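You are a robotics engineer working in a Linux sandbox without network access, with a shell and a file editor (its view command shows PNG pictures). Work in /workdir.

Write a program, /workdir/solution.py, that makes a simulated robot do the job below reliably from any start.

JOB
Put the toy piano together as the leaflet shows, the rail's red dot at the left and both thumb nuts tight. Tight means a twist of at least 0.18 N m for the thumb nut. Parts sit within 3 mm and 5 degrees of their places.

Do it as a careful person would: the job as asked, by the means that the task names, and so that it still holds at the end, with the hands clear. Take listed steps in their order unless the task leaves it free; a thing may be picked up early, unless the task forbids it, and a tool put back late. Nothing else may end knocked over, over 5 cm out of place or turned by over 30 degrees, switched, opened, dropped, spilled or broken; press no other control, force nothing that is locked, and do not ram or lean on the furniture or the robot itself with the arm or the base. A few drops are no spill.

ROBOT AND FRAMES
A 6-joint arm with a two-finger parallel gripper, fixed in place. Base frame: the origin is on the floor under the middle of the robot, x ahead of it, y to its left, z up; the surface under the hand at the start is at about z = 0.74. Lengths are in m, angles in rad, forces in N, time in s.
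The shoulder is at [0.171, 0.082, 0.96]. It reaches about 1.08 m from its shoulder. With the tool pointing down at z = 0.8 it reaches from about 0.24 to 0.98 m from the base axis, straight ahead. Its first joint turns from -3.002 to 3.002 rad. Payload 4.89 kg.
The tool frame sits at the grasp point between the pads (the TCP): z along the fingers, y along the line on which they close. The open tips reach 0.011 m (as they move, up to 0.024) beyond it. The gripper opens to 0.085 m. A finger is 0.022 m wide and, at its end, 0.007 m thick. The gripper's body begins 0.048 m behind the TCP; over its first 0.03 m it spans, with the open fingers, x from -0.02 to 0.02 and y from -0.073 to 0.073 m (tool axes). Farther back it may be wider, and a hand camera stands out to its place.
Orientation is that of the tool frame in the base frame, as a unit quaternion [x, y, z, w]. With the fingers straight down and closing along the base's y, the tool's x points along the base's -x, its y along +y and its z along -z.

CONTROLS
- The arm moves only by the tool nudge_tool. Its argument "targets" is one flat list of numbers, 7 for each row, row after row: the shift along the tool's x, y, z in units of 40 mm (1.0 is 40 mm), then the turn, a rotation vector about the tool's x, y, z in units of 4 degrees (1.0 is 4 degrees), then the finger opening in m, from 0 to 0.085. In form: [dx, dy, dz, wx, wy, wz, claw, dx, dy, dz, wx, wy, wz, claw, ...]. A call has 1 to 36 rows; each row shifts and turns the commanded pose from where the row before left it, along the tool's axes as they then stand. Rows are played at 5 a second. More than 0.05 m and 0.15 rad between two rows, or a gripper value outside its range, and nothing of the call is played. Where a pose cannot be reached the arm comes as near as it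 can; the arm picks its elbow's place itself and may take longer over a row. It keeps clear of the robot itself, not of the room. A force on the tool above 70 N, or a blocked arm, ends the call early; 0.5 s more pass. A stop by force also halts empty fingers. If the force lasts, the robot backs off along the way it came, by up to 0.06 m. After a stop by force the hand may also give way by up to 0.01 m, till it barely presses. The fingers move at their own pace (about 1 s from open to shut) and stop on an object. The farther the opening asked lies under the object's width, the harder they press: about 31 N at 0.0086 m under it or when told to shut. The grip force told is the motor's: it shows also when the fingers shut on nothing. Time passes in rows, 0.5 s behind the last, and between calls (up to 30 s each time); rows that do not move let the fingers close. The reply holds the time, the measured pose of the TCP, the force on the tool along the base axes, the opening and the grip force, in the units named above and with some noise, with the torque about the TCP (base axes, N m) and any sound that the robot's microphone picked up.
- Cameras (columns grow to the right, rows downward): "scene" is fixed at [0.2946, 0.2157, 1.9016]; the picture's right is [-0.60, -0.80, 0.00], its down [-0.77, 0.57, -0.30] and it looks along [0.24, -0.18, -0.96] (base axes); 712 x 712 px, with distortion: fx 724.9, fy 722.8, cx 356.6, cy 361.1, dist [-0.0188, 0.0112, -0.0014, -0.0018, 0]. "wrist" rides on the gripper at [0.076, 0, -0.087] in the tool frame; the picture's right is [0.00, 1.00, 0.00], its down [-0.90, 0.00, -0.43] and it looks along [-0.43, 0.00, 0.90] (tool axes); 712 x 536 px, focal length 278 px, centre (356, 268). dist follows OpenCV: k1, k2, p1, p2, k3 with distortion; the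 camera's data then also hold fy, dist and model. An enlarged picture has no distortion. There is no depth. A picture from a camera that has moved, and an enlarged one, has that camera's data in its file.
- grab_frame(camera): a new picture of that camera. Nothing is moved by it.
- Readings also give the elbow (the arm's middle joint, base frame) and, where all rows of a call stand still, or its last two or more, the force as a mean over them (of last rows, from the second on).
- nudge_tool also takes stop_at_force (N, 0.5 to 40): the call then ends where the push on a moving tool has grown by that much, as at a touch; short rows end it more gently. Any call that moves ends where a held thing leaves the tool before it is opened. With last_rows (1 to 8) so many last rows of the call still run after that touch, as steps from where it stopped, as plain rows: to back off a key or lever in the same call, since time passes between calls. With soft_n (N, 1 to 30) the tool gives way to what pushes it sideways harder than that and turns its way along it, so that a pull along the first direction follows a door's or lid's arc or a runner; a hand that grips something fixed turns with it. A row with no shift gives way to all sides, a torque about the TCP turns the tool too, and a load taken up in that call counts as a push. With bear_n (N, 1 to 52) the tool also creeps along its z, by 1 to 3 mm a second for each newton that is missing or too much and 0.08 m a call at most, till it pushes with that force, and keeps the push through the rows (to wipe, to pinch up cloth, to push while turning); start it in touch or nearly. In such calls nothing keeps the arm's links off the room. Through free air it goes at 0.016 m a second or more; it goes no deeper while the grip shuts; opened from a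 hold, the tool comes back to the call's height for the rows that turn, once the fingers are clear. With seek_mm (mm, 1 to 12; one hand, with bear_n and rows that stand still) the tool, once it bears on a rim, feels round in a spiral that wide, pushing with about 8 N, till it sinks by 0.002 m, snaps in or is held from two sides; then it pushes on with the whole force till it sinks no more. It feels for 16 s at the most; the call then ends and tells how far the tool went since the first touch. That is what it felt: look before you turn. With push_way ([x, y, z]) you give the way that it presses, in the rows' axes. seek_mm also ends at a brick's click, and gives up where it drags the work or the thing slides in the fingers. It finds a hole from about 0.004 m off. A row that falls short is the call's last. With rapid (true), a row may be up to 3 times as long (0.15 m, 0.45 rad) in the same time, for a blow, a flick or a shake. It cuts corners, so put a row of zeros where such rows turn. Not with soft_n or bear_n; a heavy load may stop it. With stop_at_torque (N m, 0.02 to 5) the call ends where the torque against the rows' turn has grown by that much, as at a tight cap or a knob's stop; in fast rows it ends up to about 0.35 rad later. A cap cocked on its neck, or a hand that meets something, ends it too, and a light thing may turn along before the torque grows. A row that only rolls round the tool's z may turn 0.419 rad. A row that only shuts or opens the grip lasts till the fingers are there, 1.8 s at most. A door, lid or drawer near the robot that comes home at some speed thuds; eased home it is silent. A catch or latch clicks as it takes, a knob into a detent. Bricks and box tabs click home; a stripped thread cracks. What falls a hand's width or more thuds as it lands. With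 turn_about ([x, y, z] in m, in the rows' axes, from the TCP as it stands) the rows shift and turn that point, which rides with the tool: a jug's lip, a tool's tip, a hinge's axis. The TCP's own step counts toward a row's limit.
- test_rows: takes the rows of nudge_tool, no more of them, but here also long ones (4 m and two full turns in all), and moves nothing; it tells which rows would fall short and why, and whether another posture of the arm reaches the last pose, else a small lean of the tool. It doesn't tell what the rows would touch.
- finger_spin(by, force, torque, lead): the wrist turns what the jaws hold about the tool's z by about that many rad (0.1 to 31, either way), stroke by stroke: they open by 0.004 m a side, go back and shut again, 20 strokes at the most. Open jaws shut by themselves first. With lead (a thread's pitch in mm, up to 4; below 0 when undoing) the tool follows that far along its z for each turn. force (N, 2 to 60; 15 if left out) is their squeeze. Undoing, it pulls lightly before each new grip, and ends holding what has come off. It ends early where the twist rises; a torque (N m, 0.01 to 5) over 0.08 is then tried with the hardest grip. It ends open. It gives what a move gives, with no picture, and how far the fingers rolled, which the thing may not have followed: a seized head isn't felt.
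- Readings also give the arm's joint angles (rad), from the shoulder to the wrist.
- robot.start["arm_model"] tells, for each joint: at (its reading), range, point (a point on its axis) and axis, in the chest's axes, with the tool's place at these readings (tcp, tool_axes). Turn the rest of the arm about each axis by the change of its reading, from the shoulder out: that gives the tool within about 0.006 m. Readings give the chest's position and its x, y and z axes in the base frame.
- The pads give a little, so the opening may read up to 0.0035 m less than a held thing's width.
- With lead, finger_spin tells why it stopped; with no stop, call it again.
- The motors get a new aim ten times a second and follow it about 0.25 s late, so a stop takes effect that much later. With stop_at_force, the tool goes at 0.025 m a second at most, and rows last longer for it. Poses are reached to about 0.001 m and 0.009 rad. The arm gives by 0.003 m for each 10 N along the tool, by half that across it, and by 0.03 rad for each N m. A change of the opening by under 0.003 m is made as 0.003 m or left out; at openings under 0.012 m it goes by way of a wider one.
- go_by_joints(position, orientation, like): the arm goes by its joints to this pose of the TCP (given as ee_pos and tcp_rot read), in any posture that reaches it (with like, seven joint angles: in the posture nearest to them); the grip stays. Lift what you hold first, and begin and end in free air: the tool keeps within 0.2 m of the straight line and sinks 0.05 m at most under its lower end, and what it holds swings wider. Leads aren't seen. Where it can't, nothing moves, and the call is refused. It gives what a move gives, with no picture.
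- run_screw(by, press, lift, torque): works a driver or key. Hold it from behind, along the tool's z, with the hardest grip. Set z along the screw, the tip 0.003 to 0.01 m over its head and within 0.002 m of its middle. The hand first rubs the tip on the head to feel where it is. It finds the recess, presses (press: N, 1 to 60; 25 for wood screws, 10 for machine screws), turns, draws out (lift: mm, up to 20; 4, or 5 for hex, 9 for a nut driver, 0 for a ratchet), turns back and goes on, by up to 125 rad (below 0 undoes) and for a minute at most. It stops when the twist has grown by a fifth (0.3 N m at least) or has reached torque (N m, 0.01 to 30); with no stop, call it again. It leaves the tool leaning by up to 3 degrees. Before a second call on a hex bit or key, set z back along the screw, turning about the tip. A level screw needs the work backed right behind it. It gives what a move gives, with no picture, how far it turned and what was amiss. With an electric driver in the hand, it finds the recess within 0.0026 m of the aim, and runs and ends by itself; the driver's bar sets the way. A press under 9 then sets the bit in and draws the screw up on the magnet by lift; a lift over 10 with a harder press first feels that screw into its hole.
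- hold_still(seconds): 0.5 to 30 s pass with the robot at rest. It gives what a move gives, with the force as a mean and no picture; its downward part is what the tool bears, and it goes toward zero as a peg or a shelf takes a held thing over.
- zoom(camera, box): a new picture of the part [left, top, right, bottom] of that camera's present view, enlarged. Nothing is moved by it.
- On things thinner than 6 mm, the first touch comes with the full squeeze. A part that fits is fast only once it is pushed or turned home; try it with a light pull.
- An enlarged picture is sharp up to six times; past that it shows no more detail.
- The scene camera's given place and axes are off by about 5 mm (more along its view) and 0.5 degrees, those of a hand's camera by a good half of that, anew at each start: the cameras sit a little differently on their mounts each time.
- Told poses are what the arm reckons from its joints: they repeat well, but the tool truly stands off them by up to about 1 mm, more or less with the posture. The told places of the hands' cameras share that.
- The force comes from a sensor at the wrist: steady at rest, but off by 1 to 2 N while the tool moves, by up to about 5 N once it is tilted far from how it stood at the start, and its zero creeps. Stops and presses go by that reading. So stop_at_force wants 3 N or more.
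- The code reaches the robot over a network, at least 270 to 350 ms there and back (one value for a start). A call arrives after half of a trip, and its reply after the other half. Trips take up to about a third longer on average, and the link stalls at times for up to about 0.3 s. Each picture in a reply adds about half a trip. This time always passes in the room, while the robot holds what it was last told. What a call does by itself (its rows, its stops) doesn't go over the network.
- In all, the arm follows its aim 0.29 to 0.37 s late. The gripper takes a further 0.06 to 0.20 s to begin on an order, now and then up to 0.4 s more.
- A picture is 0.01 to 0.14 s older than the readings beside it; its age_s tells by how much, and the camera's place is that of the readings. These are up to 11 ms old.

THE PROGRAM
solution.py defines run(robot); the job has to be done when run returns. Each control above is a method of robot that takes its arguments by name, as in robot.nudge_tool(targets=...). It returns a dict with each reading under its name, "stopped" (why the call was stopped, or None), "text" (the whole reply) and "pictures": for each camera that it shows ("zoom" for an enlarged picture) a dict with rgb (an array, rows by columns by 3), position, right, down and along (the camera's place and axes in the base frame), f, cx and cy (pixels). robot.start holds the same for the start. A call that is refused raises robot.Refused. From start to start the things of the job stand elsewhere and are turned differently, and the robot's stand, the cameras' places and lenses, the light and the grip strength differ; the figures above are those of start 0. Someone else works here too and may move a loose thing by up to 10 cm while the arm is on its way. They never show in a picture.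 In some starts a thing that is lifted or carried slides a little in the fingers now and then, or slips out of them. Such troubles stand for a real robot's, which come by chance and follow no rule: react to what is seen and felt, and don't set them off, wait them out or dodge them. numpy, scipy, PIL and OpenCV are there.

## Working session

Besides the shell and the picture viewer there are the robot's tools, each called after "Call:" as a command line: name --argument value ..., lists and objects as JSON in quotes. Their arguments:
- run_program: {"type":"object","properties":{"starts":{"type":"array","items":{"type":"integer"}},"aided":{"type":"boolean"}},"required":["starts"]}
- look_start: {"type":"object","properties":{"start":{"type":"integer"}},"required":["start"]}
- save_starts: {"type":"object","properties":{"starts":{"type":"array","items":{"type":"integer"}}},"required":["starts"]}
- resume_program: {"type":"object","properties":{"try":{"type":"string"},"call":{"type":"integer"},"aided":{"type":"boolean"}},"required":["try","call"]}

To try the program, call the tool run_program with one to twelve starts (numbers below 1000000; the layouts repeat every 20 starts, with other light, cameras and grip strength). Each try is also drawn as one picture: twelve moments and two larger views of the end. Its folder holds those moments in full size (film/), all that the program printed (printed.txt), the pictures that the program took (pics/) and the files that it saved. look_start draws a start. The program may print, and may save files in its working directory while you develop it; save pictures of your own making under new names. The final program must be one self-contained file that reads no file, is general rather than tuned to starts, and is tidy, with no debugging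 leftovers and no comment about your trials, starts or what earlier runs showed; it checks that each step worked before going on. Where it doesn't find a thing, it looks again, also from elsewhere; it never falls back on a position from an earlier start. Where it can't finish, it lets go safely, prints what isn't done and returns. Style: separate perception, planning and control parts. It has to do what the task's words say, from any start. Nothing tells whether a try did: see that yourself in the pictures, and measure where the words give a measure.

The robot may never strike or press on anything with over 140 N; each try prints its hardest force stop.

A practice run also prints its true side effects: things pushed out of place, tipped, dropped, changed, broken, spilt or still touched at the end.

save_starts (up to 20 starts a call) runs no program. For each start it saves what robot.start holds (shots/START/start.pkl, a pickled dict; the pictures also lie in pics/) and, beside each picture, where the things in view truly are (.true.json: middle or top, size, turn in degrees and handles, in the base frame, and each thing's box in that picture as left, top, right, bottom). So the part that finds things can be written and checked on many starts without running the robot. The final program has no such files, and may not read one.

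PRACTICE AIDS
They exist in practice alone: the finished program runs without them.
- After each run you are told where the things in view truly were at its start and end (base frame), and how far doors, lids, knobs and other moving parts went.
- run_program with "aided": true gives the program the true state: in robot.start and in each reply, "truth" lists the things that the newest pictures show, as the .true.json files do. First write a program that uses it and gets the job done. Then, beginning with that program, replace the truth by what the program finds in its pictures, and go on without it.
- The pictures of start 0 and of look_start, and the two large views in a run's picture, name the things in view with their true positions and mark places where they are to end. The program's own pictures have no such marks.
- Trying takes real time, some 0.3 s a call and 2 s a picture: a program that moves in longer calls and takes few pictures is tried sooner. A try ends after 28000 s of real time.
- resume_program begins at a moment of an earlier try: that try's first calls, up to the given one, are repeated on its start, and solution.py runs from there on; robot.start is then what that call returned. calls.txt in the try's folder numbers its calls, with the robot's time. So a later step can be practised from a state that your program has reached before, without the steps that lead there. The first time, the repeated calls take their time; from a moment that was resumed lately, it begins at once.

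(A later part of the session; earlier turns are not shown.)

```bash
cd /workdir; cat dev/src/f_job.py
```

```text
class Carrier:
    """Takes the hand, and the part in it, about the bench."""

    def __init__(self, robot):
        self.arm, self.router = Arm(robot), Router(Kinematics(robot.start))
        self.bench, self.load, self.width = Bench(), None, None

    @property
    def held(self):
        """The load where it is now."""
        return Body(self.load.kind, self.arm.tool @ self.load.pose)

    def gauge(self, claw=None):
        """A function that tells the clearance of the hand, as it is or opened to claw, and of its load at a pose."""
        opening = self.width if self.load else self.arm.opening if claw is None else claw
        return functools.partial(self.router.room, opening=opening, obstacles=self.bench.obstacles(), load=self.load)

    def try_to_go(self, target, claw=None):
        """Tells whether there was a route that the arm could follow."""
        arm = self.arm
        rooms = [self.gauge()] if claw is None or abs(claw - arm.opening) < 2 else [self.gauge(), self.gauge(claw)]
        legs = self.router.route(arm.tool, arm.joints, target, rooms, self.bench.obstacles())
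        arrived = legs and arm.travel(legs, 0.7 if self.load else 1.0, claw)
        if legs and arm.stopped:
            raise Setback(f"stopped on the way: {arm.stopped}")
        return bool(arrived)

    def go(self, target, claw=None):
        if not self.try_to_go(target, claw):
            raise Setback("there is no route")

    def rise(self, height, pace):
        """Tells whether nothing was in the way."""
        arm = self.arm
        leg = self.router.lift(arm.tool, arm.joints, arm.tool[2, 3] + height, self.gauge())
        return leg is not None and arm.travel([leg], pace)

    def photograph(self, points):
        """An enlarged view of the points."""
        return self.arm.photograph(framing(self.arm.tool, points), self.width)

    def view_from_afar(self, point, distance, facing, lean):
        """Brings the camera to bear on a point, that way or else from the robot's side. Tells whether it could."""
        outward, obstacles = self.router.kinematics.bearing(point), self.bench.obstacles()
        ways = ((facing, lean), (facing + 20, lean), (outward, 8), (outward, 18), (outward, 30))
        tools = (aimed(point, distance + farther, *way) for way in ways for farther in (0, 45, 90))
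        return any(self.router.room(tool, FULL_OPENING, obstacles, enough=25) >= 25
                   and self.try_to_go(tool, FULL_OPENING) for tool in tools)

    def views_around(self, points, distance, ways):
        """Enlarged views of the points from each way (degrees aside from the player's side, lean) that is open."""
        middle, facing = (points.min(axis=0) + points.max(axis=0)) / 2, heading(self.bench.case.pose[:3, 1])
        views = [self.photograph(points) for aside, lean in ways
                 if self.view_from_afar(middle, distance, facing + aside, lean)]
        if not views:
            raise Setback("the camera can't be brought to bear")
        return views


# =============================================================================
# The job: looking for the parts, fitting them, and what to do after a setback.
# =============================================================================

class Scout:
    """Looks for things and keeps the bench up to date."""

    STATIONS = [(x, y, 0) for y, xs in ((-230, (-390, -130, 130, 390)), (-80, (480, 240, -240, -480)),
                                        (70, (-390, -190, 190, 390))) for x in xs]
    THREE_SIDES = ((0, 0), (-60, 28), (60, 28))
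    FIVE_SIDES = ((-100, 22), (-40, 28), (0, 0), (40, 28), (100, 22))
    CALIBRATION_WAYS = ((0, 5), (-65, 10), (0, 28), (65, 10), (0, -17))

    def __init__(self, carrier):
        self.carrier, self.arm, self.bench = carrier, carrier.arm, carrier.bench
        self.survey_ways = itertools.cycle(((0, -5), (45, 8), (-45, 8)))

    def spot_case(self):
        """The case as seen from high up, or None."""
        views = []
        for bearing in (-25, -70, 20, 65):
            if self.carrier.view_from_afar(carry(turn(Z, bearing), (650, 0, TABLE_HEIGHT)), 600, bearing, -5):
                views.append(self.arm.photograph())
                case = find_case(views)
                if case:
                    return case
        return None

    def find_piano(self):
        """Measures the case, and the lens with it, from five sides."""
        bench, lens = self.bench, self.arm.lens
        for _ in range(3):
            lens.offset = np.eye(4)
            bench.case = self.spot_case()
            if bench.case:
                views = self.carrier.views_around(bench.case.corners, 280, self.CALIBRATION_WAYS)
                bench.case = calibrate(bench.case, views, lens)
                note("case", merit(bench.case, views, ()), difference(np.eye(4), lens.offset))
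                if merit(bench.case, views, ()) > 0.6:
                    return
        raise Setback("the piano's case wasn't found")

    def follow_piano(self):
        """Finds where the piano stands now; a light push is enough to shift it."""
        bench = self.bench
        views = self.carrier.views_around(bench.case.corners, 280, self.THREE_SIDES)
        for shoved in (False, True):
            piano = relocate(bench.piano, views) if shoved else bench.piano
            piano = search(piano, views, bench.loose, (2, 2, 0.3, 0.02, 0.02, 1), pose(piano.middle), 3)
            note("piano", piano.worth, difference(bench.case.pose, piano.pose))
            if piano.worth > LIKELY:
                bench.case = Body("case", piano.pose)
                return
        raise Setback("the piano isn't where it was")

    def survey(self):
        """Looks over the whole bench for the loose parts, each time from another side, and closely at doubtful ones."""
        bench, views = self.bench, []
        aside, lean = next(self.survey_ways)
        for station in carry(bench.case.pose, self.STATIONS):
            if self.carrier.view_from_afar(station, 330, heading(bench.case.pose[:3, 1]) + aside, lean):
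                views.append(self.arm.photograph(CLEAR_VIEW))
        bench.mat = bench.mat or find_mat(views, bench.case)
        self.update(list(bench.loose), Chart(bench.case.pose, (-580, 580), (-340, 170), 1.5), views)
        for body in list(bench.loose):
            if body in bench.loose and doubtful(body):
                self.inspect(body.middle, 45)
        bench.stand = bench.stand or first(stand for body in bench.loose for stand in with_stand(body))

    def inspect(self, point, radius):
        """Looks closely, from five sides, at what lies within radius of a point."""
        bench = self.bench
        ground = bench.case.pose @ pose(carry(inverse(bench.case.pose), point) * (1, 1, 0))
        near = [body for body in bench.loose if np.linalg.norm((body.middle - point)[:2]) < radius]
        scene = np.vstack([carry(ground, prism(ring(0, 0, radius + 30), [10], 2))] + [body.corners for body in near])
        views = self.carrier.views_around(scene, 155 + radius, self.FIVE_SIDES)
        span = (-radius - 70, radius + 70)
        self.update(near, Chart(ground, span, span, 1.5), views, closely=len(views) > 2)

    def comb(self):
        """Inspects the piano and then the whole bench, until nothing is missing."""
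        for point in carry(self.bench.case.pose, [(0, -30, 0), *sorted(self.STATIONS, key=np.linalg.norm)]):
            if not self.bench.complete:
                self.inspect(point, 110)

    def update(self, bodies, chart, views, closely=False):
        """Checks the known bodies against the views, then searches the chart for the missing and the doubtful."""
        bench, doubts = self.bench, []
        for body in bodies:
            bench.loose.remove(body)
            near = best_views(body.middle, views, bench.solids(), 3)
            seen = bench.witness(near).recheck(body) if near else body
            if seen:
                (doubts if doubtful(seen) else bench.loose).append(seen)
        for family in FAMILIES:
            count = bench.missing(family)
            if count > 0:
                others = bench.solids(without=[bench.stand] * ("music rest" in family.kinds))
                believed = [body for body in doubts if body.kind in family.kinds]
                found = find_parts(family, count, chart, views, bench.mat, others, believed)
                if closely and sum(body.worth > family.sure for body in found) < count:
                    found = credible(found + self.find_strays(family, chart, views, found), others)[:count]
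                    found = [body for body in found if body.worth > 0.55]
                bench.loose += found
                note("found", len(found), "of", count, *[(b.kind[:5], b.worth, carry(inverse(bench.case.pose), b.middle).round(), b.pose[2, :3]) for b in found if count < 2 or doubtful(b)])

    def find_strays(self, family, chart, views, found):
        """Looks for a part of the family that lies anyhow, apart from those that were found beyond doubt."""
        bench = self.bench
        sure = [body for body in found if body.worth > family.sure]
        kinds = bench.absent([body.kind for body in sure]) & set(family.kinds)
        known = sure + [thing for thing in bench.obstacles() if thing.kind != "leaflet"]
        cloud = EdgeCloud(chart, 150 if chart.covers(bench.case.middle) else 80, views, known, family.hue)
        return find_stray(family, sorted(kinds), cloud, Witness(views, bench.solids() + sure, bench.mat))

    def look_at_seat(self, kind, place):
        """The part at a seat as it is seen from here or, in doubt, from three sides; None if it isn't seen."""
        bench = self.bench
        seat = bench.seat(kind, place)
        found = find_at_seat(seat, [self.carrier.photograph(seat.corners)], bench.solids())
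        note("  check", found and (found.worth, difference(seat.pose, found.pose)))
        if found is None or not is_home(found, seat):
            self.follow_piano()
            seat = bench.seat(kind, place)
            found = find_at_seat(seat, self.carrier.views_around(seat.corners, 200, self.THREE_SIDES), bench.solids())
            note("  check again", found and (found.worth, difference(seat.pose, found.pose)))
        return found


class Fitter:
    """Takes parts and puts them in their places."""

    THREAD_PITCH, NUT_TORQUE = 1.0, 0.235
    AIMS = [carry(turn(Z, 137.5 * k), Y * np.sqrt(k) / 2) for k in range(16)]

    def __init__(self, carrier, scout):
        self.carrier, self.arm, self.bench, self.scout = carrier, carrier.arm, carrier.bench, scout
        self.planner = Planner(carrier.router, self.bench)
        self.scene = None

    def fetch(self, seat):
        """Ends holding a part for the seat. Keeps in scene the place where it last dealt with a part."""
        for _ in range(8):
            self.scene = None
            move = self.planner.next_move(seat)
            if move is None:
                raise Setback(f"there is no {seat.kind} that can be taken")
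            part, plan = move
            self.scene = part.middle
            if isinstance(plan, Drag):
                self.drag(part, plan)
                continue
            if not self.carrier.try_to_go(plan.tool @ shift(z=-Planner.STAND_OFF), plan.opening):
                self.planner.misses.append(plan.tool)
                continue
            view = self.carrier.photograph(part.corners)
            self.bench.loose.remove(part)
            seen = self.bench.witness([view]).recheck(part)
            note("seen", seen and (seen.kind, seen.worth, difference(part.pose, seen.pose)), plan.spot and plan.spot.pose[2, :3], plan.opening - plan.grip.width)
            if seen is None:
                self.planner.misses.append(plan.tool)
                raise Setback(f"the {part.kind} isn't where it was")
            same = min(alike(seen), key=lambda body: np.abs(difference(plan.body.pose, body.pose)[3:]).max())
            if not agree(same, plan.body, 10):
                self.bench.loose.append(seen)
                continue
            self.take(same, plan.grip, same.pose @ inverse(plan.body.pose) @ plan.tool)
            if plan.spot is None:
                return
            self.set_down(plan.spot, measured=not plan.grip.rough)
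        raise Setback(f"couldn't get hold of a {seat.kind}")

    def drag(self, part, plan):
        """Slides a part along under the shut fingertips, and sees where it has got to."""
        arm, carrier = self.arm, self.carrier
        carrier.go(raised(plan.tool, 35), 0)
        arm.feel(raised(plan.tool, 4), 4, 4)
        if not arm.feel(raised(plan.tool, -12), 3, 1):
            leg = between(arm.tool, pose(plan.way) @ arm.tool, int(np.linalg.norm(plan.way) / 3))
            arm.play(leg, bear_n=4, push_way=(-arm.tool[2, :3]).tolist())
        note("drag", plan.way, difference(plan.tool, arm.tool), arm.force)
        carrier.rise(50, 0.5)
        self.scout.inspect(part.middle + plan.way / 2, 70)

    def take(self, body, grip, tool):
        arm, carrier = self.arm, self.carrier
        if not arm.move(tool @ shift(z=-22), 0.6):
            self.give_up_on(tool, "the arm can't get there")
        arm.settle(tool @ shift(z=-22), 0.9)
        views, solids = [carrier.photograph(body.corners)], self.bench.solids()
        still = fit(body, views, solids, (1.5, 1.5, 0.5, 0.5, 0.5, 1), 5)
        note("  still", merit(still, views, solids), difference(body.pose, still.pose))
        if merit(still, views, solids) < 0.4:
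            self.give_up_on(tool, f"the {body.kind} has been moved")
        if not arm.feel(tool, 8, 5):
            self.give_up_on(tool, "the fingers met something")
        arm.settle(tool, 0.9)
        off = difference(tool, arm.tool) * (1, 0, 1, 0, 1, 0)
        if not arm.grasp(grip.width, grip.rough):
            note("take", off, arm.opening - grip.width, arm.force)
            arm.grip(max(arm.opening, grip.width) + 8)
            self.give_up_on(tool, "the grip failed")
        note("take", grip.rough, off, arm.opening - grip.width, arm.force)
        carrier.load, carrier.width = Body(body.kind, inverse(grip.tool @ step(off))), grip.width
        if stands_over(self.bench.case, body.middle):
            self.ease_out(tool)
        if not carrier.rise(25, 0.3):
            raise Setback("the part can't be lifted")

    def ease_out(self, tool):
        """Lifts the load off the piano, unless it is caught there and would take the piano along."""
        arm, force = self.arm, self.arm.force
        arm.feel(raised(tool, 20), 4, 2)
        note("  ease", arm.force - force)
        if arm.force[2] < min(force[2], 0) - 2:
            arm.move(tool, 0.2)
            self.let_go(4)
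            self.give_up_on(tool, "the part is caught")

    def give_up_on(self, tool, why):
        """Backs away from a grip, which isn't tried again for this step."""
        self.planner.misses.append(tool)
        self.arm.move(self.arm.tool @ shift(z=-40), 0.5)
        raise Setback(why)

    def measure_load(self):
        """Finds how the load sits in the hand. Gives the view, which shows what is around the load too."""
        carrier = self.carrier
        around = box((-25, 25), (-25, 25), (-20, 0))
        view = carrier.photograph(np.vstack([carrier.held.corners + offset for offset in around]))
        held, pads = carrier.held, self.arm.tool @ shift(z=tip_reach(carrier.width) - 3)
        found = find_in_hand(held, view, self.bench.solids(), pads)
        note("  held", found.worth, difference(pads, found.pose @ inverse(held.pose) @ pads), self.arm.force)
        if found.worth < 0.4:
            raise Setback(f"the {held.kind} isn't seen in the hand")
        carrier.load = Body(held.kind, inverse(self.arm.tool) @ found.pose)
        return view

    def measure_case(self, view):
        """Finds where the case stands now, as seen from the very posture in which the load goes in."""
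        bench = self.bench
        others = [self.carrier.held, *bench.loose]
        frame = pose(self.carrier.held.middle, bench.case.pose[:3, :3])
        piano = search(bench.piano, [view], others, (1.2, 1.2, 0.3, 0.02, 0.02, 0.3), frame, 2)
        strength, share = support(piano, [view], others)
        note("  case", strength, share, difference(frame, piano.pose @ inverse(bench.case.pose) @ frame))
        if strength < 0.36:
            raise Setback("the case isn't where it was")
        bench.case = Body("case", piano.pose)

    def let_go(self, margin):
        """Opens the fingers by margin a side and draws them back."""
        arm, carrier = self.arm, self.carrier
        self.scene = carrier.held.middle
        arm.grip(carrier.width + 2 * margin)
        carrier.load = carrier.width = None
        arm.move(arm.tool @ shift(z=-45), 0.4)

    def set_down(self, spot, measured=True):
        """Leaves the load in the pose of spot, and sees how it has come to lie."""
        arm, carrier = self.arm, self.carrier
        carrier.go(raised(spot.pose @ inverse(carrier.load.pose), 25))
        if measured:
            self.measure_load()
        tool = spot.pose @ inverse(carrier.load.pose)
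        touched = not (arm.feel(raised(tool, 6), 4, 4) and arm.feel(raised(tool, -2 if measured else -8), 4, 1))
        note("  down", touched, difference(spot.pose, carrier.held.pose), arm.force)
        self.let_go(5)
        seen = self.bench.witness([carrier.photograph(spot.corners)]).recheck(spot)
        note("  lies", seen and (seen.kind, seen.worth, difference(spot.pose, seen.pose)))
        self.bench.loose += [seen] * bool(seen)
        if seen is None or seen.worth < 0.6 or not measured:
            self.scout.inspect(spot.middle, 45 + spot.shape.radius / 2)

    def put_aside(self):
        """Frees the hand: at a free spot if there is one, else on whatever is below."""
        arm, carrier = self.arm, self.carrier
        spot = self.planner.resting_place(carrier.held, Grip(inverse(carrier.load.pose), carrier.width))
        if spot and carrier.try_to_go(raised(spot.pose @ inverse(carrier.load.pose), 25)):
            self.set_down(spot, measured=False)
        else:
            arm.feel(raised(arm.tool, -400), 4, 4)
            self.let_go(5)

    def lower_into(self, place):
        """Lowers the load onto its pins or into its slot, trying anew whenever it lands on an edge."""
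        arm, carrier, bench = self.arm, self.carrier, self.bench
        way = INSERTIONS[carrier.load.kind]

        def over(height, aside=np.zeros(3), dip=0):
            return bench.case.pose @ place @ way.poised(height, aside, dip) @ inverse(carrier.load.pose)

        def heights():
            return carry(inverse(bench.case.pose @ place) @ carrier.held.pose, way.points)[:, 2]

        carrier.go(over(way.entry + 12))
        for attempt, aside in enumerate(self.AIMS):
            self.measure_case(self.measure_load())
            if heights().min() < way.entry - 1:
                arm.move(raised(arm.tool, way.entry + 1 - heights().min()), 0.3)
            start = over(way.entry, aside, (-1) ** attempt)
            if arm.feel(start, 6, 4):
                arm.settle(start, 0.5, carry(carrier.load.pose, way.points), 6)
                arm.feel(over(way.goal, aside), 4, 2)
                note("  low", carry(inverse(bench.case.pose @ place) @ carrier.held.pose, way.points) - way.points, arm.force, arm.torque)
                if (heights() >= way.enough).any() and heights().mean() < way.entry - 3.6:
                    arm.feel(over(way.goal, aside), 8, 2)
                    note("  push", heights(), arm.force)
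            if (heights() < way.enough).all():
                self.measure_load()
                note("  verify", heights())
                if (heights() < way.enough + 1 + 0.2 * attempt).all():
                    return
            arm.move(raised(arm.tool, max(3, way.entry + 3 - heights().min())), 0.3)
        raise Setback(f"the {carrier.load.kind} doesn't go in")

    def screw_down(self, nut, place):
        """Runs a nut down its stud in light strokes that spare the piano's back, and tightens it."""
        arm, carrier = self.arm, self.carrier
        seat, grip = self.bench.case.pose @ place, fitting_grips("thumb nut")[0]
        height, middle = difference(seat, nut.pose)[2], -10 * np.sign(place[0, 3])
        if carrier.load is None:
            carrier.go(raised(seat @ grip.tool, height + 35), grip.width + 8)
            self.bench.loose.remove(nut)
        self.scene, carrier.load, carrier.width = nut.middle, None, None

        def open_at(roll):
            tool = raised(seat @ grip.tool, max(0, height)) @ turn(Z, roll)
            arm.grip(grip.width + 6)
            arm.move(tool)
            arm.settle(tool, 0.7, tries=2)

        for _ in range(20):
            open_at(middle - 30)
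            ran_free = arm.strokes(4, 60, grip.width - 3, grip.width + 6.5, 0.13)
            note("  strokes", ran_free, height, difference(seat @ grip.tool, arm.tool), arm.opening, arm.force, arm.torque * 100)
            height -= self.THREAD_PITCH * (4 if ran_free else 2) / 6
            if not ran_free:
                open_at(middle - 20)
                if arm.grasp(grip.width) and arm.twist(42, self.NUT_TORQUE):
                    arm.grip(grip.width + 7)
                    carrier.rise(45, 0.4)
                    return
        open_at(0)
        arm.move(raised(seat @ grip.tool, 45), 0.4)
        raise Setback("the thumb nut doesn't get tight")


class Job:
    """The leaflet's steps in their order, each one checked and, after a setback, tried again."""

    TRIES = 8

    def __init__(self, robot):
        self.carrier = Carrier(robot)
        self.arm, self.bench = self.carrier.arm, self.carrier.bench
        self.scout = Scout(self.carrier)
        self.fitter = Fitter(self.carrier, self.scout)

    def take_stock(self, surveys):
        for _ in range(surveys):
            self.scout.survey()
            if self.bench.complete:
                return

    def fit_part(self, kind, place):
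        bench, fitter = self.bench, self.fitter
        started = first(part for part in bench.loose if on_stud(part, bench.seat(kind, place)))
        if not started:
            fitter.fetch(bench.seat(kind, raised(place, 12 * (kind == "thumb nut"))))
            fitter.lower_into(place)
        if kind == "thumb nut":
            fitter.screw_down(started or self.carrier.held, place)
        else:
            fitter.let_go(2.5)
        found = self.scout.look_at_seat(kind, place)
        if found is None or not is_home(found, bench.seat(kind, place)):
            bench.loose += [found] * bool(found)
            raise Setback(f"the {kind} isn't home")
        bench.add_seated(kind, place)

    def free_hand(self):
        """Puts down what is held. Tells where a part was last dealt with, if anywhere."""
        carrier = self.carrier
        if carrier.load and self.arm.hold is None:
            self.fitter.scene, carrier.load, carrier.width = carrier.held.middle, None, None
        carrier.rise(40, 0.4)
        if carrier.load:
            self.fitter.put_aside()
        return self.fitter.scene

    def recover(self, thoroughly):
        scene = self.free_hand()
        self.scout.follow_piano()
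        if scene is not None:
            self.scout.inspect(scene, 110)
        if scene is None or thoroughly or not self.bench.complete:
            self.take_stock(1)
        if thoroughly:
            self.scout.comb()

    def carry_out(self, kind, place):
        """Tells whether the step was done."""
        self.fitter.planner.misses.clear()
        for attempt in range(self.TRIES):
            try:
                if attempt:
                    self.recover(thoroughly=attempt % 3 == 0)
                self.fit_part(kind, place)
                return True
            except Setback as setback:
                print(f"Setback with the {kind}: {setback}")
                note("SETBACK", setback)
        return False

    def withdraw(self):
        self.free_hand()
        self.carrier.rise(60, 0.6)


def run(robot):
    job = Job(robot)
    try:
        job.scout.find_piano()
        job.take_stock(2)
        dump(job.carrier, "survey")
        for _, kind, place in STEPS:
            note("==", _)
            if not job.carry_out(kind, place):
                break
            dump(job.carrier, len(job.bench.seated))
        job.withdraw()
    except Setback as setback:
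        print(f"Gave up: {setback}")
    left = [name for name, _, _ in STEPS[len(job.bench.seated):]]
    print("Not done: " + ", ".join(left) if left else "The piano is put together.")
```

```bash
cd /workdir; cat dev/src/d2_grips.py
```

```text
WHITE_ORDER = [WHITE_KEYS[k] for k in (0, 1, 2, 0, 1, 1, 2, 3)]
STEPS = [
    *((f"white key {k + 1}", WHITE_ORDER[k], shift(x, PIN_ROW, FELT_TOP)) for k, x in enumerate(WHITE_XS)),
    *((f"sharp key {k + 1}", "sharp key", shift(x, PIN_ROW, FELT_TOP)) for k, x in enumerate(SHARP_XS)),
    ("rail", "rail", shift(0, PIN_ROW, CHEEK_TOP)),
    ("left thumb nut", "thumb nut", shift(-STUD_X, PIN_ROW, RAIL_TOP)),
    ("right thumb nut", "thumb nut", shift(STUD_X, PIN_ROW, RAIL_TOP)),
    ("music rest", "music rest", shift(0, SLOT_Y, LID_TOP)),
]


class Insertion:
    """How a part goes in.

    The points that are aimed; their heights over the seat when just clear, to go for, and low enough to let go;
    the part's play; how far toward the player it is aimed, to keep a key's tail off the ledge behind it;
    and the tilt with which one end goes first, to part the neighbours.
    """

    def __init__(self, points, entry, goal, enough, play, shy=0.0, tilt=0.0):
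        self.points, self.entry, self.goal = np.array(points, float), entry, goal
        self.enough, self.play, self.shy, self.tilt = np.array(enough), play, shy, tilt

    def poised(self, height, aside, dip):
        """The part's pose in its seat's axes: aside in units of the play, its front (dip 1) or tail (-1) the lowest."""
        tilted = turn(X, dip * self.tilt)
        return pose(self.play * aside - self.shy * Y + (height - carry(tilted, self.points)[:, 2].min()) * Z) @ tilted


INSERTIONS = {
    **dict.fromkeys(WHITE_KEYS, Insertion([(0, 0, 0), (0, -89, 0)], 19, 12.8, (16.2, 14.6), 0.6, 0.6)),
    "sharp key": Insertion([(0, 0, 0), (0, -51, 0)], 19, 11.5, 13, 0.5, 0.4, 4.0),
    "rail": Insertion([(-STUD_X, 0, 0), (STUD_X, 0, 0)], 29, 18, 20.5, 0.7),
    "thumb nut": Insertion([(0, 0, 0)], 15, 2, 9, 0.9),
    "music rest": Insertion([(-55, 0, 0), (55, 0, 0)], 15, 2, 5, 1.1),
}


class Bench:
    """What is known of the things on the table."""

    def __init__(self):
        self.case, self.mat, self.stand = None, None, None
        self.loose, self.seated, self.outline = [], [], SHAPES["case"]

    def add_seated(self, kind, place):
        self.seated.append((kind, place))
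        self.outline = self.outline.joined(SHAPES[kind], place)

    @property
    def piano(self):
        """The case with all that is seated in it, as one body."""
        return Body("case", self.case.pose, self.outline)

    @property
    def strays(self):
        """The loose parts that lie on the piano."""
        return [part for part in self.loose if stands_over(self.case, part.middle)]

    def missing(self, family):
        known = [kind for kind, _ in self.seated] + [body.kind for body in self.loose]
        return family.count - sum(kind in family.kinds for kind in known)

    def absent(self, besides):
        """The kinds of which not all parts are known, even with the kinds besides."""
        known = [kind for kind, _ in self.seated] + [body.kind for body in self.loose] + besides
        return set(collections.Counter(kind for _, kind, _ in STEPS) - collections.Counter(known))

    @property
    def complete(self):
        return not any(self.missing(family) > 0 for family in FAMILIES)

    def seat(self, kind, place):
        return Body(kind, self.case.pose @ place)

    def solids(self, without=()):
        """The things that can hide one another."""
        things = [self.case, *(self.seat(*seated) for seated in self.seated), *self.loose, self.stand]
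        return [thing for thing in things if thing and thing not in without]

    def witness(self, views):
        return Witness(views, self.solids(), self.mat)

    def obstacles(self, without=()):
        """All that the hand has to keep clear of. The leaflet leans back from behind the mat and the parts."""
        if self.case is None:
            return []
        ground = (self.mat or self.case).pose
        corners = carry(inverse(ground), np.vstack([body.corners for body in self.solids()]))
        foot = max(SHAPES["mat"].high[1], corners[corners[:, 0] > 0, 1].max()) + 5
        fixed = [Body("pins", self.case.pose), Body("table", ground), Body("leaflet", ground @ shift(y=foot))]
        return self.solids(without) + fixed + [self.mat] * bool(self.mat)


class Grip:
    """The tool's pose in a part's axes while it holds the part, and the part's width between the pads.

    In a rough grip the pads don't meet flat faces, so the part may turn between them.
    """

    def __init__(self, tool, width, rough=False):
        self.tool, self.width, self.rough = tool, width, rough

    @classmethod
    def at(cls, tip, closing, approach, width):
        axes = np.c_[np.cross(closing, approach), closing, approach]
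        return cls(pose(tip - approach * tip_reach(width), axes), width)


def fitting_grips(kind):
    """The grips in which a part can go to its seat, the handiest first."""
    def from_above(tips, closing, width, leans=(0,)):
        return [Grip.at(np.array(tip) + 8 * abs(np.sin(np.radians(lean))) * Z, side * closing,
                        carry(turn(closing, lean), -Z), width) for lean in leans for tip in tips for side in (-1, 1)]

    if kind in WHITE_KEYS:
        return from_above([(0, -77, 6.5), (0, -77, 10.8), (0, -92, 10.8)], X, 22.2, (0, 12, -12))
    if kind == "sharp key":
        return from_above([(0, -30, 13), (0, -30, 20), (0, -48, 20)], X, 10.8, (0, 12, -12))
    if kind == "rail":
        return [Grip.at(np.array([side * x, 0, z]), side * Y, carry(turn(Y, side * lean), -Z), 25.8)
                for x, z, lean in ((107, 9.3, 45), (110, 8.5, 38)) for side in (1, -1)]
    if kind == "thumb nut":
        return from_above([(0, 0, 5.5)], X, 25.2)[:1]
    return [Grip.at(np.array([-side * 22, 0, 55]), side * Y, carry(turn(Y, side * lean), -Z), 6.0)
            for lean in (0, 12, -12) for side in (1, -1)]


def pinches(kind):
    """Boxes within a part whose two faces across an axis the pads can bear on: (axis, low corner, high corner)."""
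    if kind in WHITE_KEYS:
        tail = SHAPES[kind].solids[-1].corners
        left, right = tail[:, 0].min(), tail[:, 0].max()
        return [(0, (-11.1, -108, 0), (11.1, -66, 16.8)), (0, (left, -52, 0), (right, 11.9, 16.8)),
                (2, (-11, -108, 0), (11, -66, 16.8)), (2, (-5.5, -66, 0), (5.5, 0, 16.8))]
    if kind == "sharp key":
        return [(0, (-5.4, -63, 0), (5.4, -15, 27.8)), (1, (-5.4, -63.4, 0), (5.4, 11.9, 16.8))]
    if kind == "rail":
        return [(axis, (-118, -12.9, 0), (118, 12.9, 13.8)) for axis in (1, 2)]
    if kind == "thumb nut":
        return [(0, (-12.6, -3.5, 4.5), (12.6, 3.5, 15.5))]
    return [(1, (-55, -3, 5), (55, 3, 70)), (2, (-15, -3, 0), (15, 3, 76.1))]


def stances(kind):
    """The part's axes that may point up when it is set down, the most useful first."""
    return [Z, Y] if kind in WHITE_KEYS else [Z, Y, -Y] if kind == "thumb nut" else [Z, X, -X]


def alike(body):
    """The body in each pose in which it is just the same."""
    angles = range(0, 360, 30) if body.kind == "thumb nut" else [0]
    return [Body(body.kind, body.pose @ turn(Z, angle)) for angle in angles]


def turning_grips(kind, ups):
    """Grips that keep the pads off the ground whichever of the part's directions in ups points up, the best first."""
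    shape, ranked = SHAPES[kind], []
    for axis, low, high in pinches(kind):
        closing, low, high = np.eye(3)[axis], np.array(low), np.array(high)
        if np.abs(ups @ closing).max() > 0.35:
            continue

        def spread_over(margin, spacing):
            counts = np.minimum(30, (high - low + 2 * margin) / spacing).astype(int) + 1
            lines = [np.linspace(a - margin, b + margin, count) for a, b, count in zip(low, high, counts)]
            lines[axis] = [(low[axis] + high[axis]) / 2]
            return box(*lines)

        face, width = spread_over(0, 1.0), (high - low)[axis]
        area = np.prod(high - low) / width
        for angle in range(0, 360, 9):
            approach = carry(turn(closing, angle), np.roll(closing, 1))
            steepness, aside = (ups @ -approach).min(), np.cross(closing, approach)
            if steepness < 0.57:
                continue
            tips = spread_over(6, 0.7)
            dip = 11 * np.abs(ups @ aside) + (width / 2 + 7) * np.abs(ups @ closing)
            tips = tips[(tips @ ups.T - dip > (shape.corners @ ups.T).min(axis=0) + 2).all(axis=1)]
            behind, beside = ((tips @ way)[:, None] - face @ way for way in (approach, aside))
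            covered = (behind > 0) & (behind < 30) & (np.abs(beside) < 11)
            share = covered.mean(axis=1)
            off_middle = np.linalg.norm(covered @ face / np.maximum(covered.sum(axis=1), 1)[:, None] - shape.middle, axis=1)
            off_pad = np.abs((beside * covered).sum(axis=1)) / np.maximum(covered.sum(axis=1), 1)
            score = np.minimum(share * area, 160) / 160 + steepness - off_middle / 150 - off_pad / 100
            score[share * area < min(30, area / 16)] = -np.inf
            sections = np.floor((tips - shape.middle)[:, (high - low).argmax()] / 5 + 0.5)
            for section in np.unique(sections[np.isfinite(score)]):
                best = np.where(sections == section, score, -np.inf).argmax()
                ranked += [(score[best], Grip.at(tips[best], side * closing, approach, width)) for side in (1, -1)]
    return [grip for _, grip in sorted(ranked, key=operator.itemgetter(0), reverse=True)]


def rough_grips(body, yaws):
    """Grips from above that span some section of a part as it lies, square to one of the headings, the best first."""
    ranked = []
    for yaw, lean in itertools.product(yaws, (0, 15, -15, 30, -30, 45, -45)):
        frame = pose(body.middle) @ turn(Z, yaw) @ turn(Y, lean)
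        points = carry(inverse(frame) @ body.pose, body.shape.points)
        for x, depth in itertools.product(np.linspace(-1, 1, 25) * body.shape.radius, (18, 13, 10, 8, 6)):
            section = points[np.abs(points[:, 0] - x) < 11]
            if len(section) < 10 or np.ptp(section[:, 0]) < min(12, 0.6 * np.ptp(points[:, 0])):
                continue
            tip, left, right = section[:, 2].max() - depth, section[:, 1].min(), section[:, 1].max()
            if right - left - 1 < np.ptp(section[section[:, 2] > tip + 2.5, 1]) < FULL_OPENING - 8:
                for side in (1, -1):
                    grip = Grip.at(np.array([x, (left + right) / 2, tip]), side * Y, -Z, right - left)
                    ranked.append((abs(x) / body.shape.radius + abs(lean) / 50 + grip.width / 60 - depth / 12,
                                   Grip(inverse(body.pose) @ frame @ grip.tool, grip.width, rough=True)))
    return [grip for _, grip in sorted(ranked, key=operator.itemgetter(0))]


class Plan:
    """How to take a part, and where to put it down if it can't go straight to its seat."""

    def __init__(self, body, grip, tool, opening):
        self.body, self.grip, self.tool, self.opening, self.spot = body, grip, tool, opening, None


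class Drag:
    """Where to set the shut fingertips on a part, and the level shift that slides it into the open."""

    def __init__(self, tool, way):
        self.tool, self.way = tool, way


class Planner:
    """Chooses grips and places that are within reach and leave the hand room."""

    STAND_OFF, GREATEST_DROP = 55.0, 13.5
    PATIENCE = 15.0  # seconds of computing for each way of taking a part

    def __init__(self, router, bench):
        self.router, self.bench = router, bench
        self.final_grips, self.misses = [], []

    def approach(self, body, grip, obstacles, roll=0, spare=2.0):
        """The widest way for the hand to come to the grip or leave it, leaning sideways by roll, or None."""
        tips = shift(z=tip_reach(grip.width) - 3)
        tool = body.pose @ grip.tool @ tips @ turn(X, roll) @ inverse(tips)
        way = [tool @ shift(z=-back) for back in (0, 10, 25, self.STAND_OFF)]
        if tool[2, 2] > -0.5 or self.router.room(tool, grip.width, obstacles, enough=spare) < min(spare, 0.6 * spare):
            return None
        if any(np.abs(difference(tool, miss)).max() < 3 for miss in self.misses):
            return None
        if not all(self.router.reaches(place, obstacles) for place in way[::3]):
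            return None
        for margin in (9, 6, 4):
            opening = min(FULL_OPENING, grip.width + 2 * margin)
            if all(self.router.room(place, opening, [body, *obstacles], enough=spare) >= spare for place in way):
                return Plan(body, grip, tool, opening)
        return None

    def can_seat(self, seat, grip):
        """Whether the hand can bring a part down over its seat in that grip, low enough, and open there."""
        tool, obstacles = seat.pose @ grip.tool, self.bench.obstacles(without=self.bench.strays)
        lowest = max(self.GREATEST_DROP * ("key" in seat.kind), INSERTIONS[seat.kind].goal)
        ways = [(lowest, 5)] + [(lowest + height, 0) for height in range(0, 40, 6)]
        return (all(self.router.reaches(raised(tool, height), obstacles) for height in (0, 45))
                and all(self.router.room(raised(tool, height), grip.width + wider, obstacles, enough=1) > 0.7
                        for height, wider in ways))

    def straight_to(self, seat, part, obstacles, rolls):
        """A plan that takes the part to its seat in one grip, or None."""
        for grip, roll in itertools.product(self.final_grips * (part.kind == seat.kind), rolls):
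            bodies = [body for body in alike(part) if abs((body.pose @ grip.tool)[2, 1]) < 0.3]
            plan = first(self.approach(body, grip, obstacles, roll) for body in self.handiest(bodies, grip))
            if plan:
                return plan
        return None

    def handiest(self, bodies, grip):
        """The poses in the order of how plainly the camera sees the part, and how little the wrist has to turn."""
        def awkwardness(body):
            tool = body.pose @ grip.tool
            eye, outward = carry(tool @ shift(z=-self.STAND_OFF), CAMERA_MOUNT[:3, 3]), unit(tool[:3, 3] * (1, 1, 0))
            hidden = np.any([other.hides(eye, carry(body.pose, body.shape.points[::8]), 0)
                             for other in self.bench.solids() if other.kind != body.kind], axis=0).mean()
            return 8 * hidden + 4 * abs(tool[2, 1]) + tool[:3, 0] @ outward / 4

        return sorted(bodies, key=awkwardness)

    def by_way_of_table(self, seat, part, obstacles, rolls):
        """A plan that sets the part down in the open, upright or nearer to upright, or None."""
        for up in stances(part.kind):
            deadline = time.process_time() + self.PATIENCE
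            for body in sorted(alike(part), key=lambda body: abs(body.pose[2, 0]))[:6]:
                if up[2] == 0 and body.pose[2, :3] @ up > 0.7:
                    continue
                for grip, roll in itertools.product(turning_grips(body.kind, np.array([body.pose[2, :3], up])), rolls):
                    plan = time.process_time() < deadline and self.approach(body, grip, obstacles, roll)
                    if plan:
                        plan.spot = self.free_spot(seat, body, grip, up, obstacles)
                        if plan.spot:
                            return plan
        return None

    def free_spot(self, seat, body, grip, up, obstacles):
        """The part standing on the bare table before the mat, where that grip can leave it, or None."""
        mat = self.bench.mat
        level = pose(axes=Rotation.align_vectors([Z], [body.pose[:3, :3] @ up])[0].as_matrix() @ body.pose[:3, :3])
        places = carry(mat.pose, box(range(-330, 331, 55), (-190, -240), [-MAT_THICKNESS]))
        standing = [thing for thing in obstacles if thing.kind != "table"]
        middle, deadline = (body.middle + 2 * self.bench.case.middle) / 3, time.process_time() + self.PATIENCE
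        for place in sorted(places, key=lambda place: np.linalg.norm(place - middle)):
            for angle in (0, 45, -45, 90, -90, 135, -135, 180):
                spot = Body(body.kind, pose(place) @ turn(Z, angle) @ level @ pose(-body.shape.middle))
                spot.pose = raised(spot.pose, place[2] - spot.corners[:, 2].min())
                if (time.process_time() < deadline and clearance(spot, standing, 30) >= 30
                        and self.approach(Body(spot.kind, raised(spot.pose, 6 * grip.rough)), grip, obstacles)
                        and self.leads_on(seat, spot, obstacles)):
                    return spot
        return None

    def leads_on(self, seat, spot, obstacles):
        """Whether a part that stands at the spot could be taken on from there, to its seat or to be turned further."""
        up = spot.pose[2, :3]
        if seat is None or seat.kind != spot.kind or np.abs(up).max() < 0.97:
            return True
        if up[2] > 0.97:
            return self.straight_to(seat, spot, obstacles, [0]) is not None
        return self.by_way_of_table(seat, spot, obstacles, [0]) is not None

    def resting_place(self, body, grip):
        """Where a part that is held in that grip can be left, or None."""
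        if body.kind == "music rest" and self.bench.stand:
            return Body(body.kind, self.bench.stand.pose)
        up = max(np.vstack([np.eye(3), -np.eye(3)]), key=lambda axis: body.pose[2, :3] @ axis)
        return self.free_spot(None, body, grip, up, self.bench.obstacles())

    def roughly(self, seat, part, obstacles, spare):
        """A plan that only gets an awkwardly lying part out onto the bare table, or None."""
        deadline, up = time.process_time() + 3 * self.PATIENCE, part.pose[2, :3]
        if part.kind == "thumb nut":
            yaws, ups = heading(self.bench.case.pose[:3, 0]) + np.arange(0, 180, 30), [up]
        else:
            yaws = heading(long_axis(part)) + np.array([0, 90])
            ups = [unit(up * (np.arange(3) != (part.shape.high - part.shape.low).argmax()) + 1e-3), up]
        for grip in rough_grips(part, yaws):
            plan = time.process_time() < deadline and self.approach(part, grip, obstacles, spare=spare)
            if plan:
                plan.spot = first(self.free_spot(seat, part, grip, way, obstacles) for way in ups)
                if plan.spot:
                    return plan
        return None

    def dragging(self, part, obstacles, wanted):
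        """A drag that leaves the part at least the room wanted on all sides, and more than it has, or None."""
        standing = [thing for thing in obstacles if thing.kind not in ("table", "mat")]
        top, deepest = np.r_[part.middle[:2], part.corners[:, 2].max()], min(0, clearance(part, obstacles, 1)) - 1.2

        def room_after(way, things):
            return clearance(Body(part.kind, pose(way) @ part.pose), things, 25)

        ways = [length * turn(Z, angle)[:3, 0] for length in (20, 35, 55, 80) for angle in range(0, 360, 20)]
        wanted = max(wanted, room_after(0, standing) + 4)
        for way in sorted(ways, key=lambda way: np.linalg.norm(way) / 12 - room_after(way, standing)):
            path = np.linspace(0, way, 8)
            if room_after(way, standing) < wanted or min(room_after(at, obstacles) for at in path) < deepest:
                continue
            for lean, ahead, facing in itertools.product((0, 15, 30), (0, 4, 8), range(0, 360, 45)):
                tips = hanging(top + ahead * unit(way), heading(long_axis(part)) + facing, lean)
                tool = raised(tips, 11 * np.sin(np.radians(lean))) @ shift(z=-tip_reach(0))
                places = [pose(at) @ tool for at in path] + [raised(tool, height) for height in (15, 35)]
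                if (all(self.router.room(place, 0, obstacles, enough=2) >= 2 for place in places)
                        and all(self.router.reaches(place, obstacles) for place in places[7:])):
                    return Drag(tool, way)
        return None

    def ways_out(self, seat, part):
        """Ways to bring a part into the open, the plainest first: a part to move and its plan or drag, if it has one."""
        obstacles = self.bench.obstacles(without=[part])
        yield part, self.roughly(seat, part, obstacles, 2.0)
        yield part, self.dragging(part, obstacles, 16)
        for other in sorted(self.bench.loose, key=lambda other: gap(part, other, 45)):
            if other is not part and other.kind != "music rest" and gap(part, other, 45) < 45:
                around = self.bench.obstacles(without=[other])
                yield other, (self.by_way_of_table(None, other, around, [0, 9, -9])
                              or self.roughly(None, other, around, 2.0) or self.dragging(other, around, 16))
        yield part, self.roughly(seat, part, obstacles, 0.3) or self.dragging(part, obstacles, 0)
        for graze in (1, 2.5, 4):
            yield part, self.roughly(seat, part, obstacles, -graze)

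    def wanted_parts(self, seat):
        """What lies on the piano goes first. A key that isn't upright may be another than it seems."""
        loose = sorted(self.bench.loose,
                       key=lambda part: np.linalg.norm(part.middle - seat.middle) + 150 * doubtful(part))
        return (self.bench.strays or [part for part in loose if part.kind == seat.kind]
                or [part for part in loose if part.kind in family_of(seat.kind).kinds and part.pose[2, 2] < 0.7])

    def next_move(self, seat):
        """The loose part to move next for a seat and the plan or the drag for it, or None."""
        self.final_grips = [grip for grip in fitting_grips(seat.kind) if self.can_seat(seat, grip)]
        parts = [self.uppermost(part) for part in self.wanted_parts(seat)]
        for rolls, way, part in itertools.product(([0], [9, -9]), (self.straight_to, self.by_way_of_table), parts):
            plan = way(seat, part, self.bench.obstacles(without=[part]), rolls)
            if plan:
                return part, plan
        return first(move for part in parts for move in self.ways_out(seat, part) if move[1])

    def uppermost(self, part):
        """The part or, if others lie on it, the one on top."""
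        above = [other for other in self.bench.loose if other.middle[2] > part.middle[2]
                 and gap(Body(part.kind, raised(part.pose, 8)), other, 0) < -3]
        return self.uppermost(above[0]) if above else part
```

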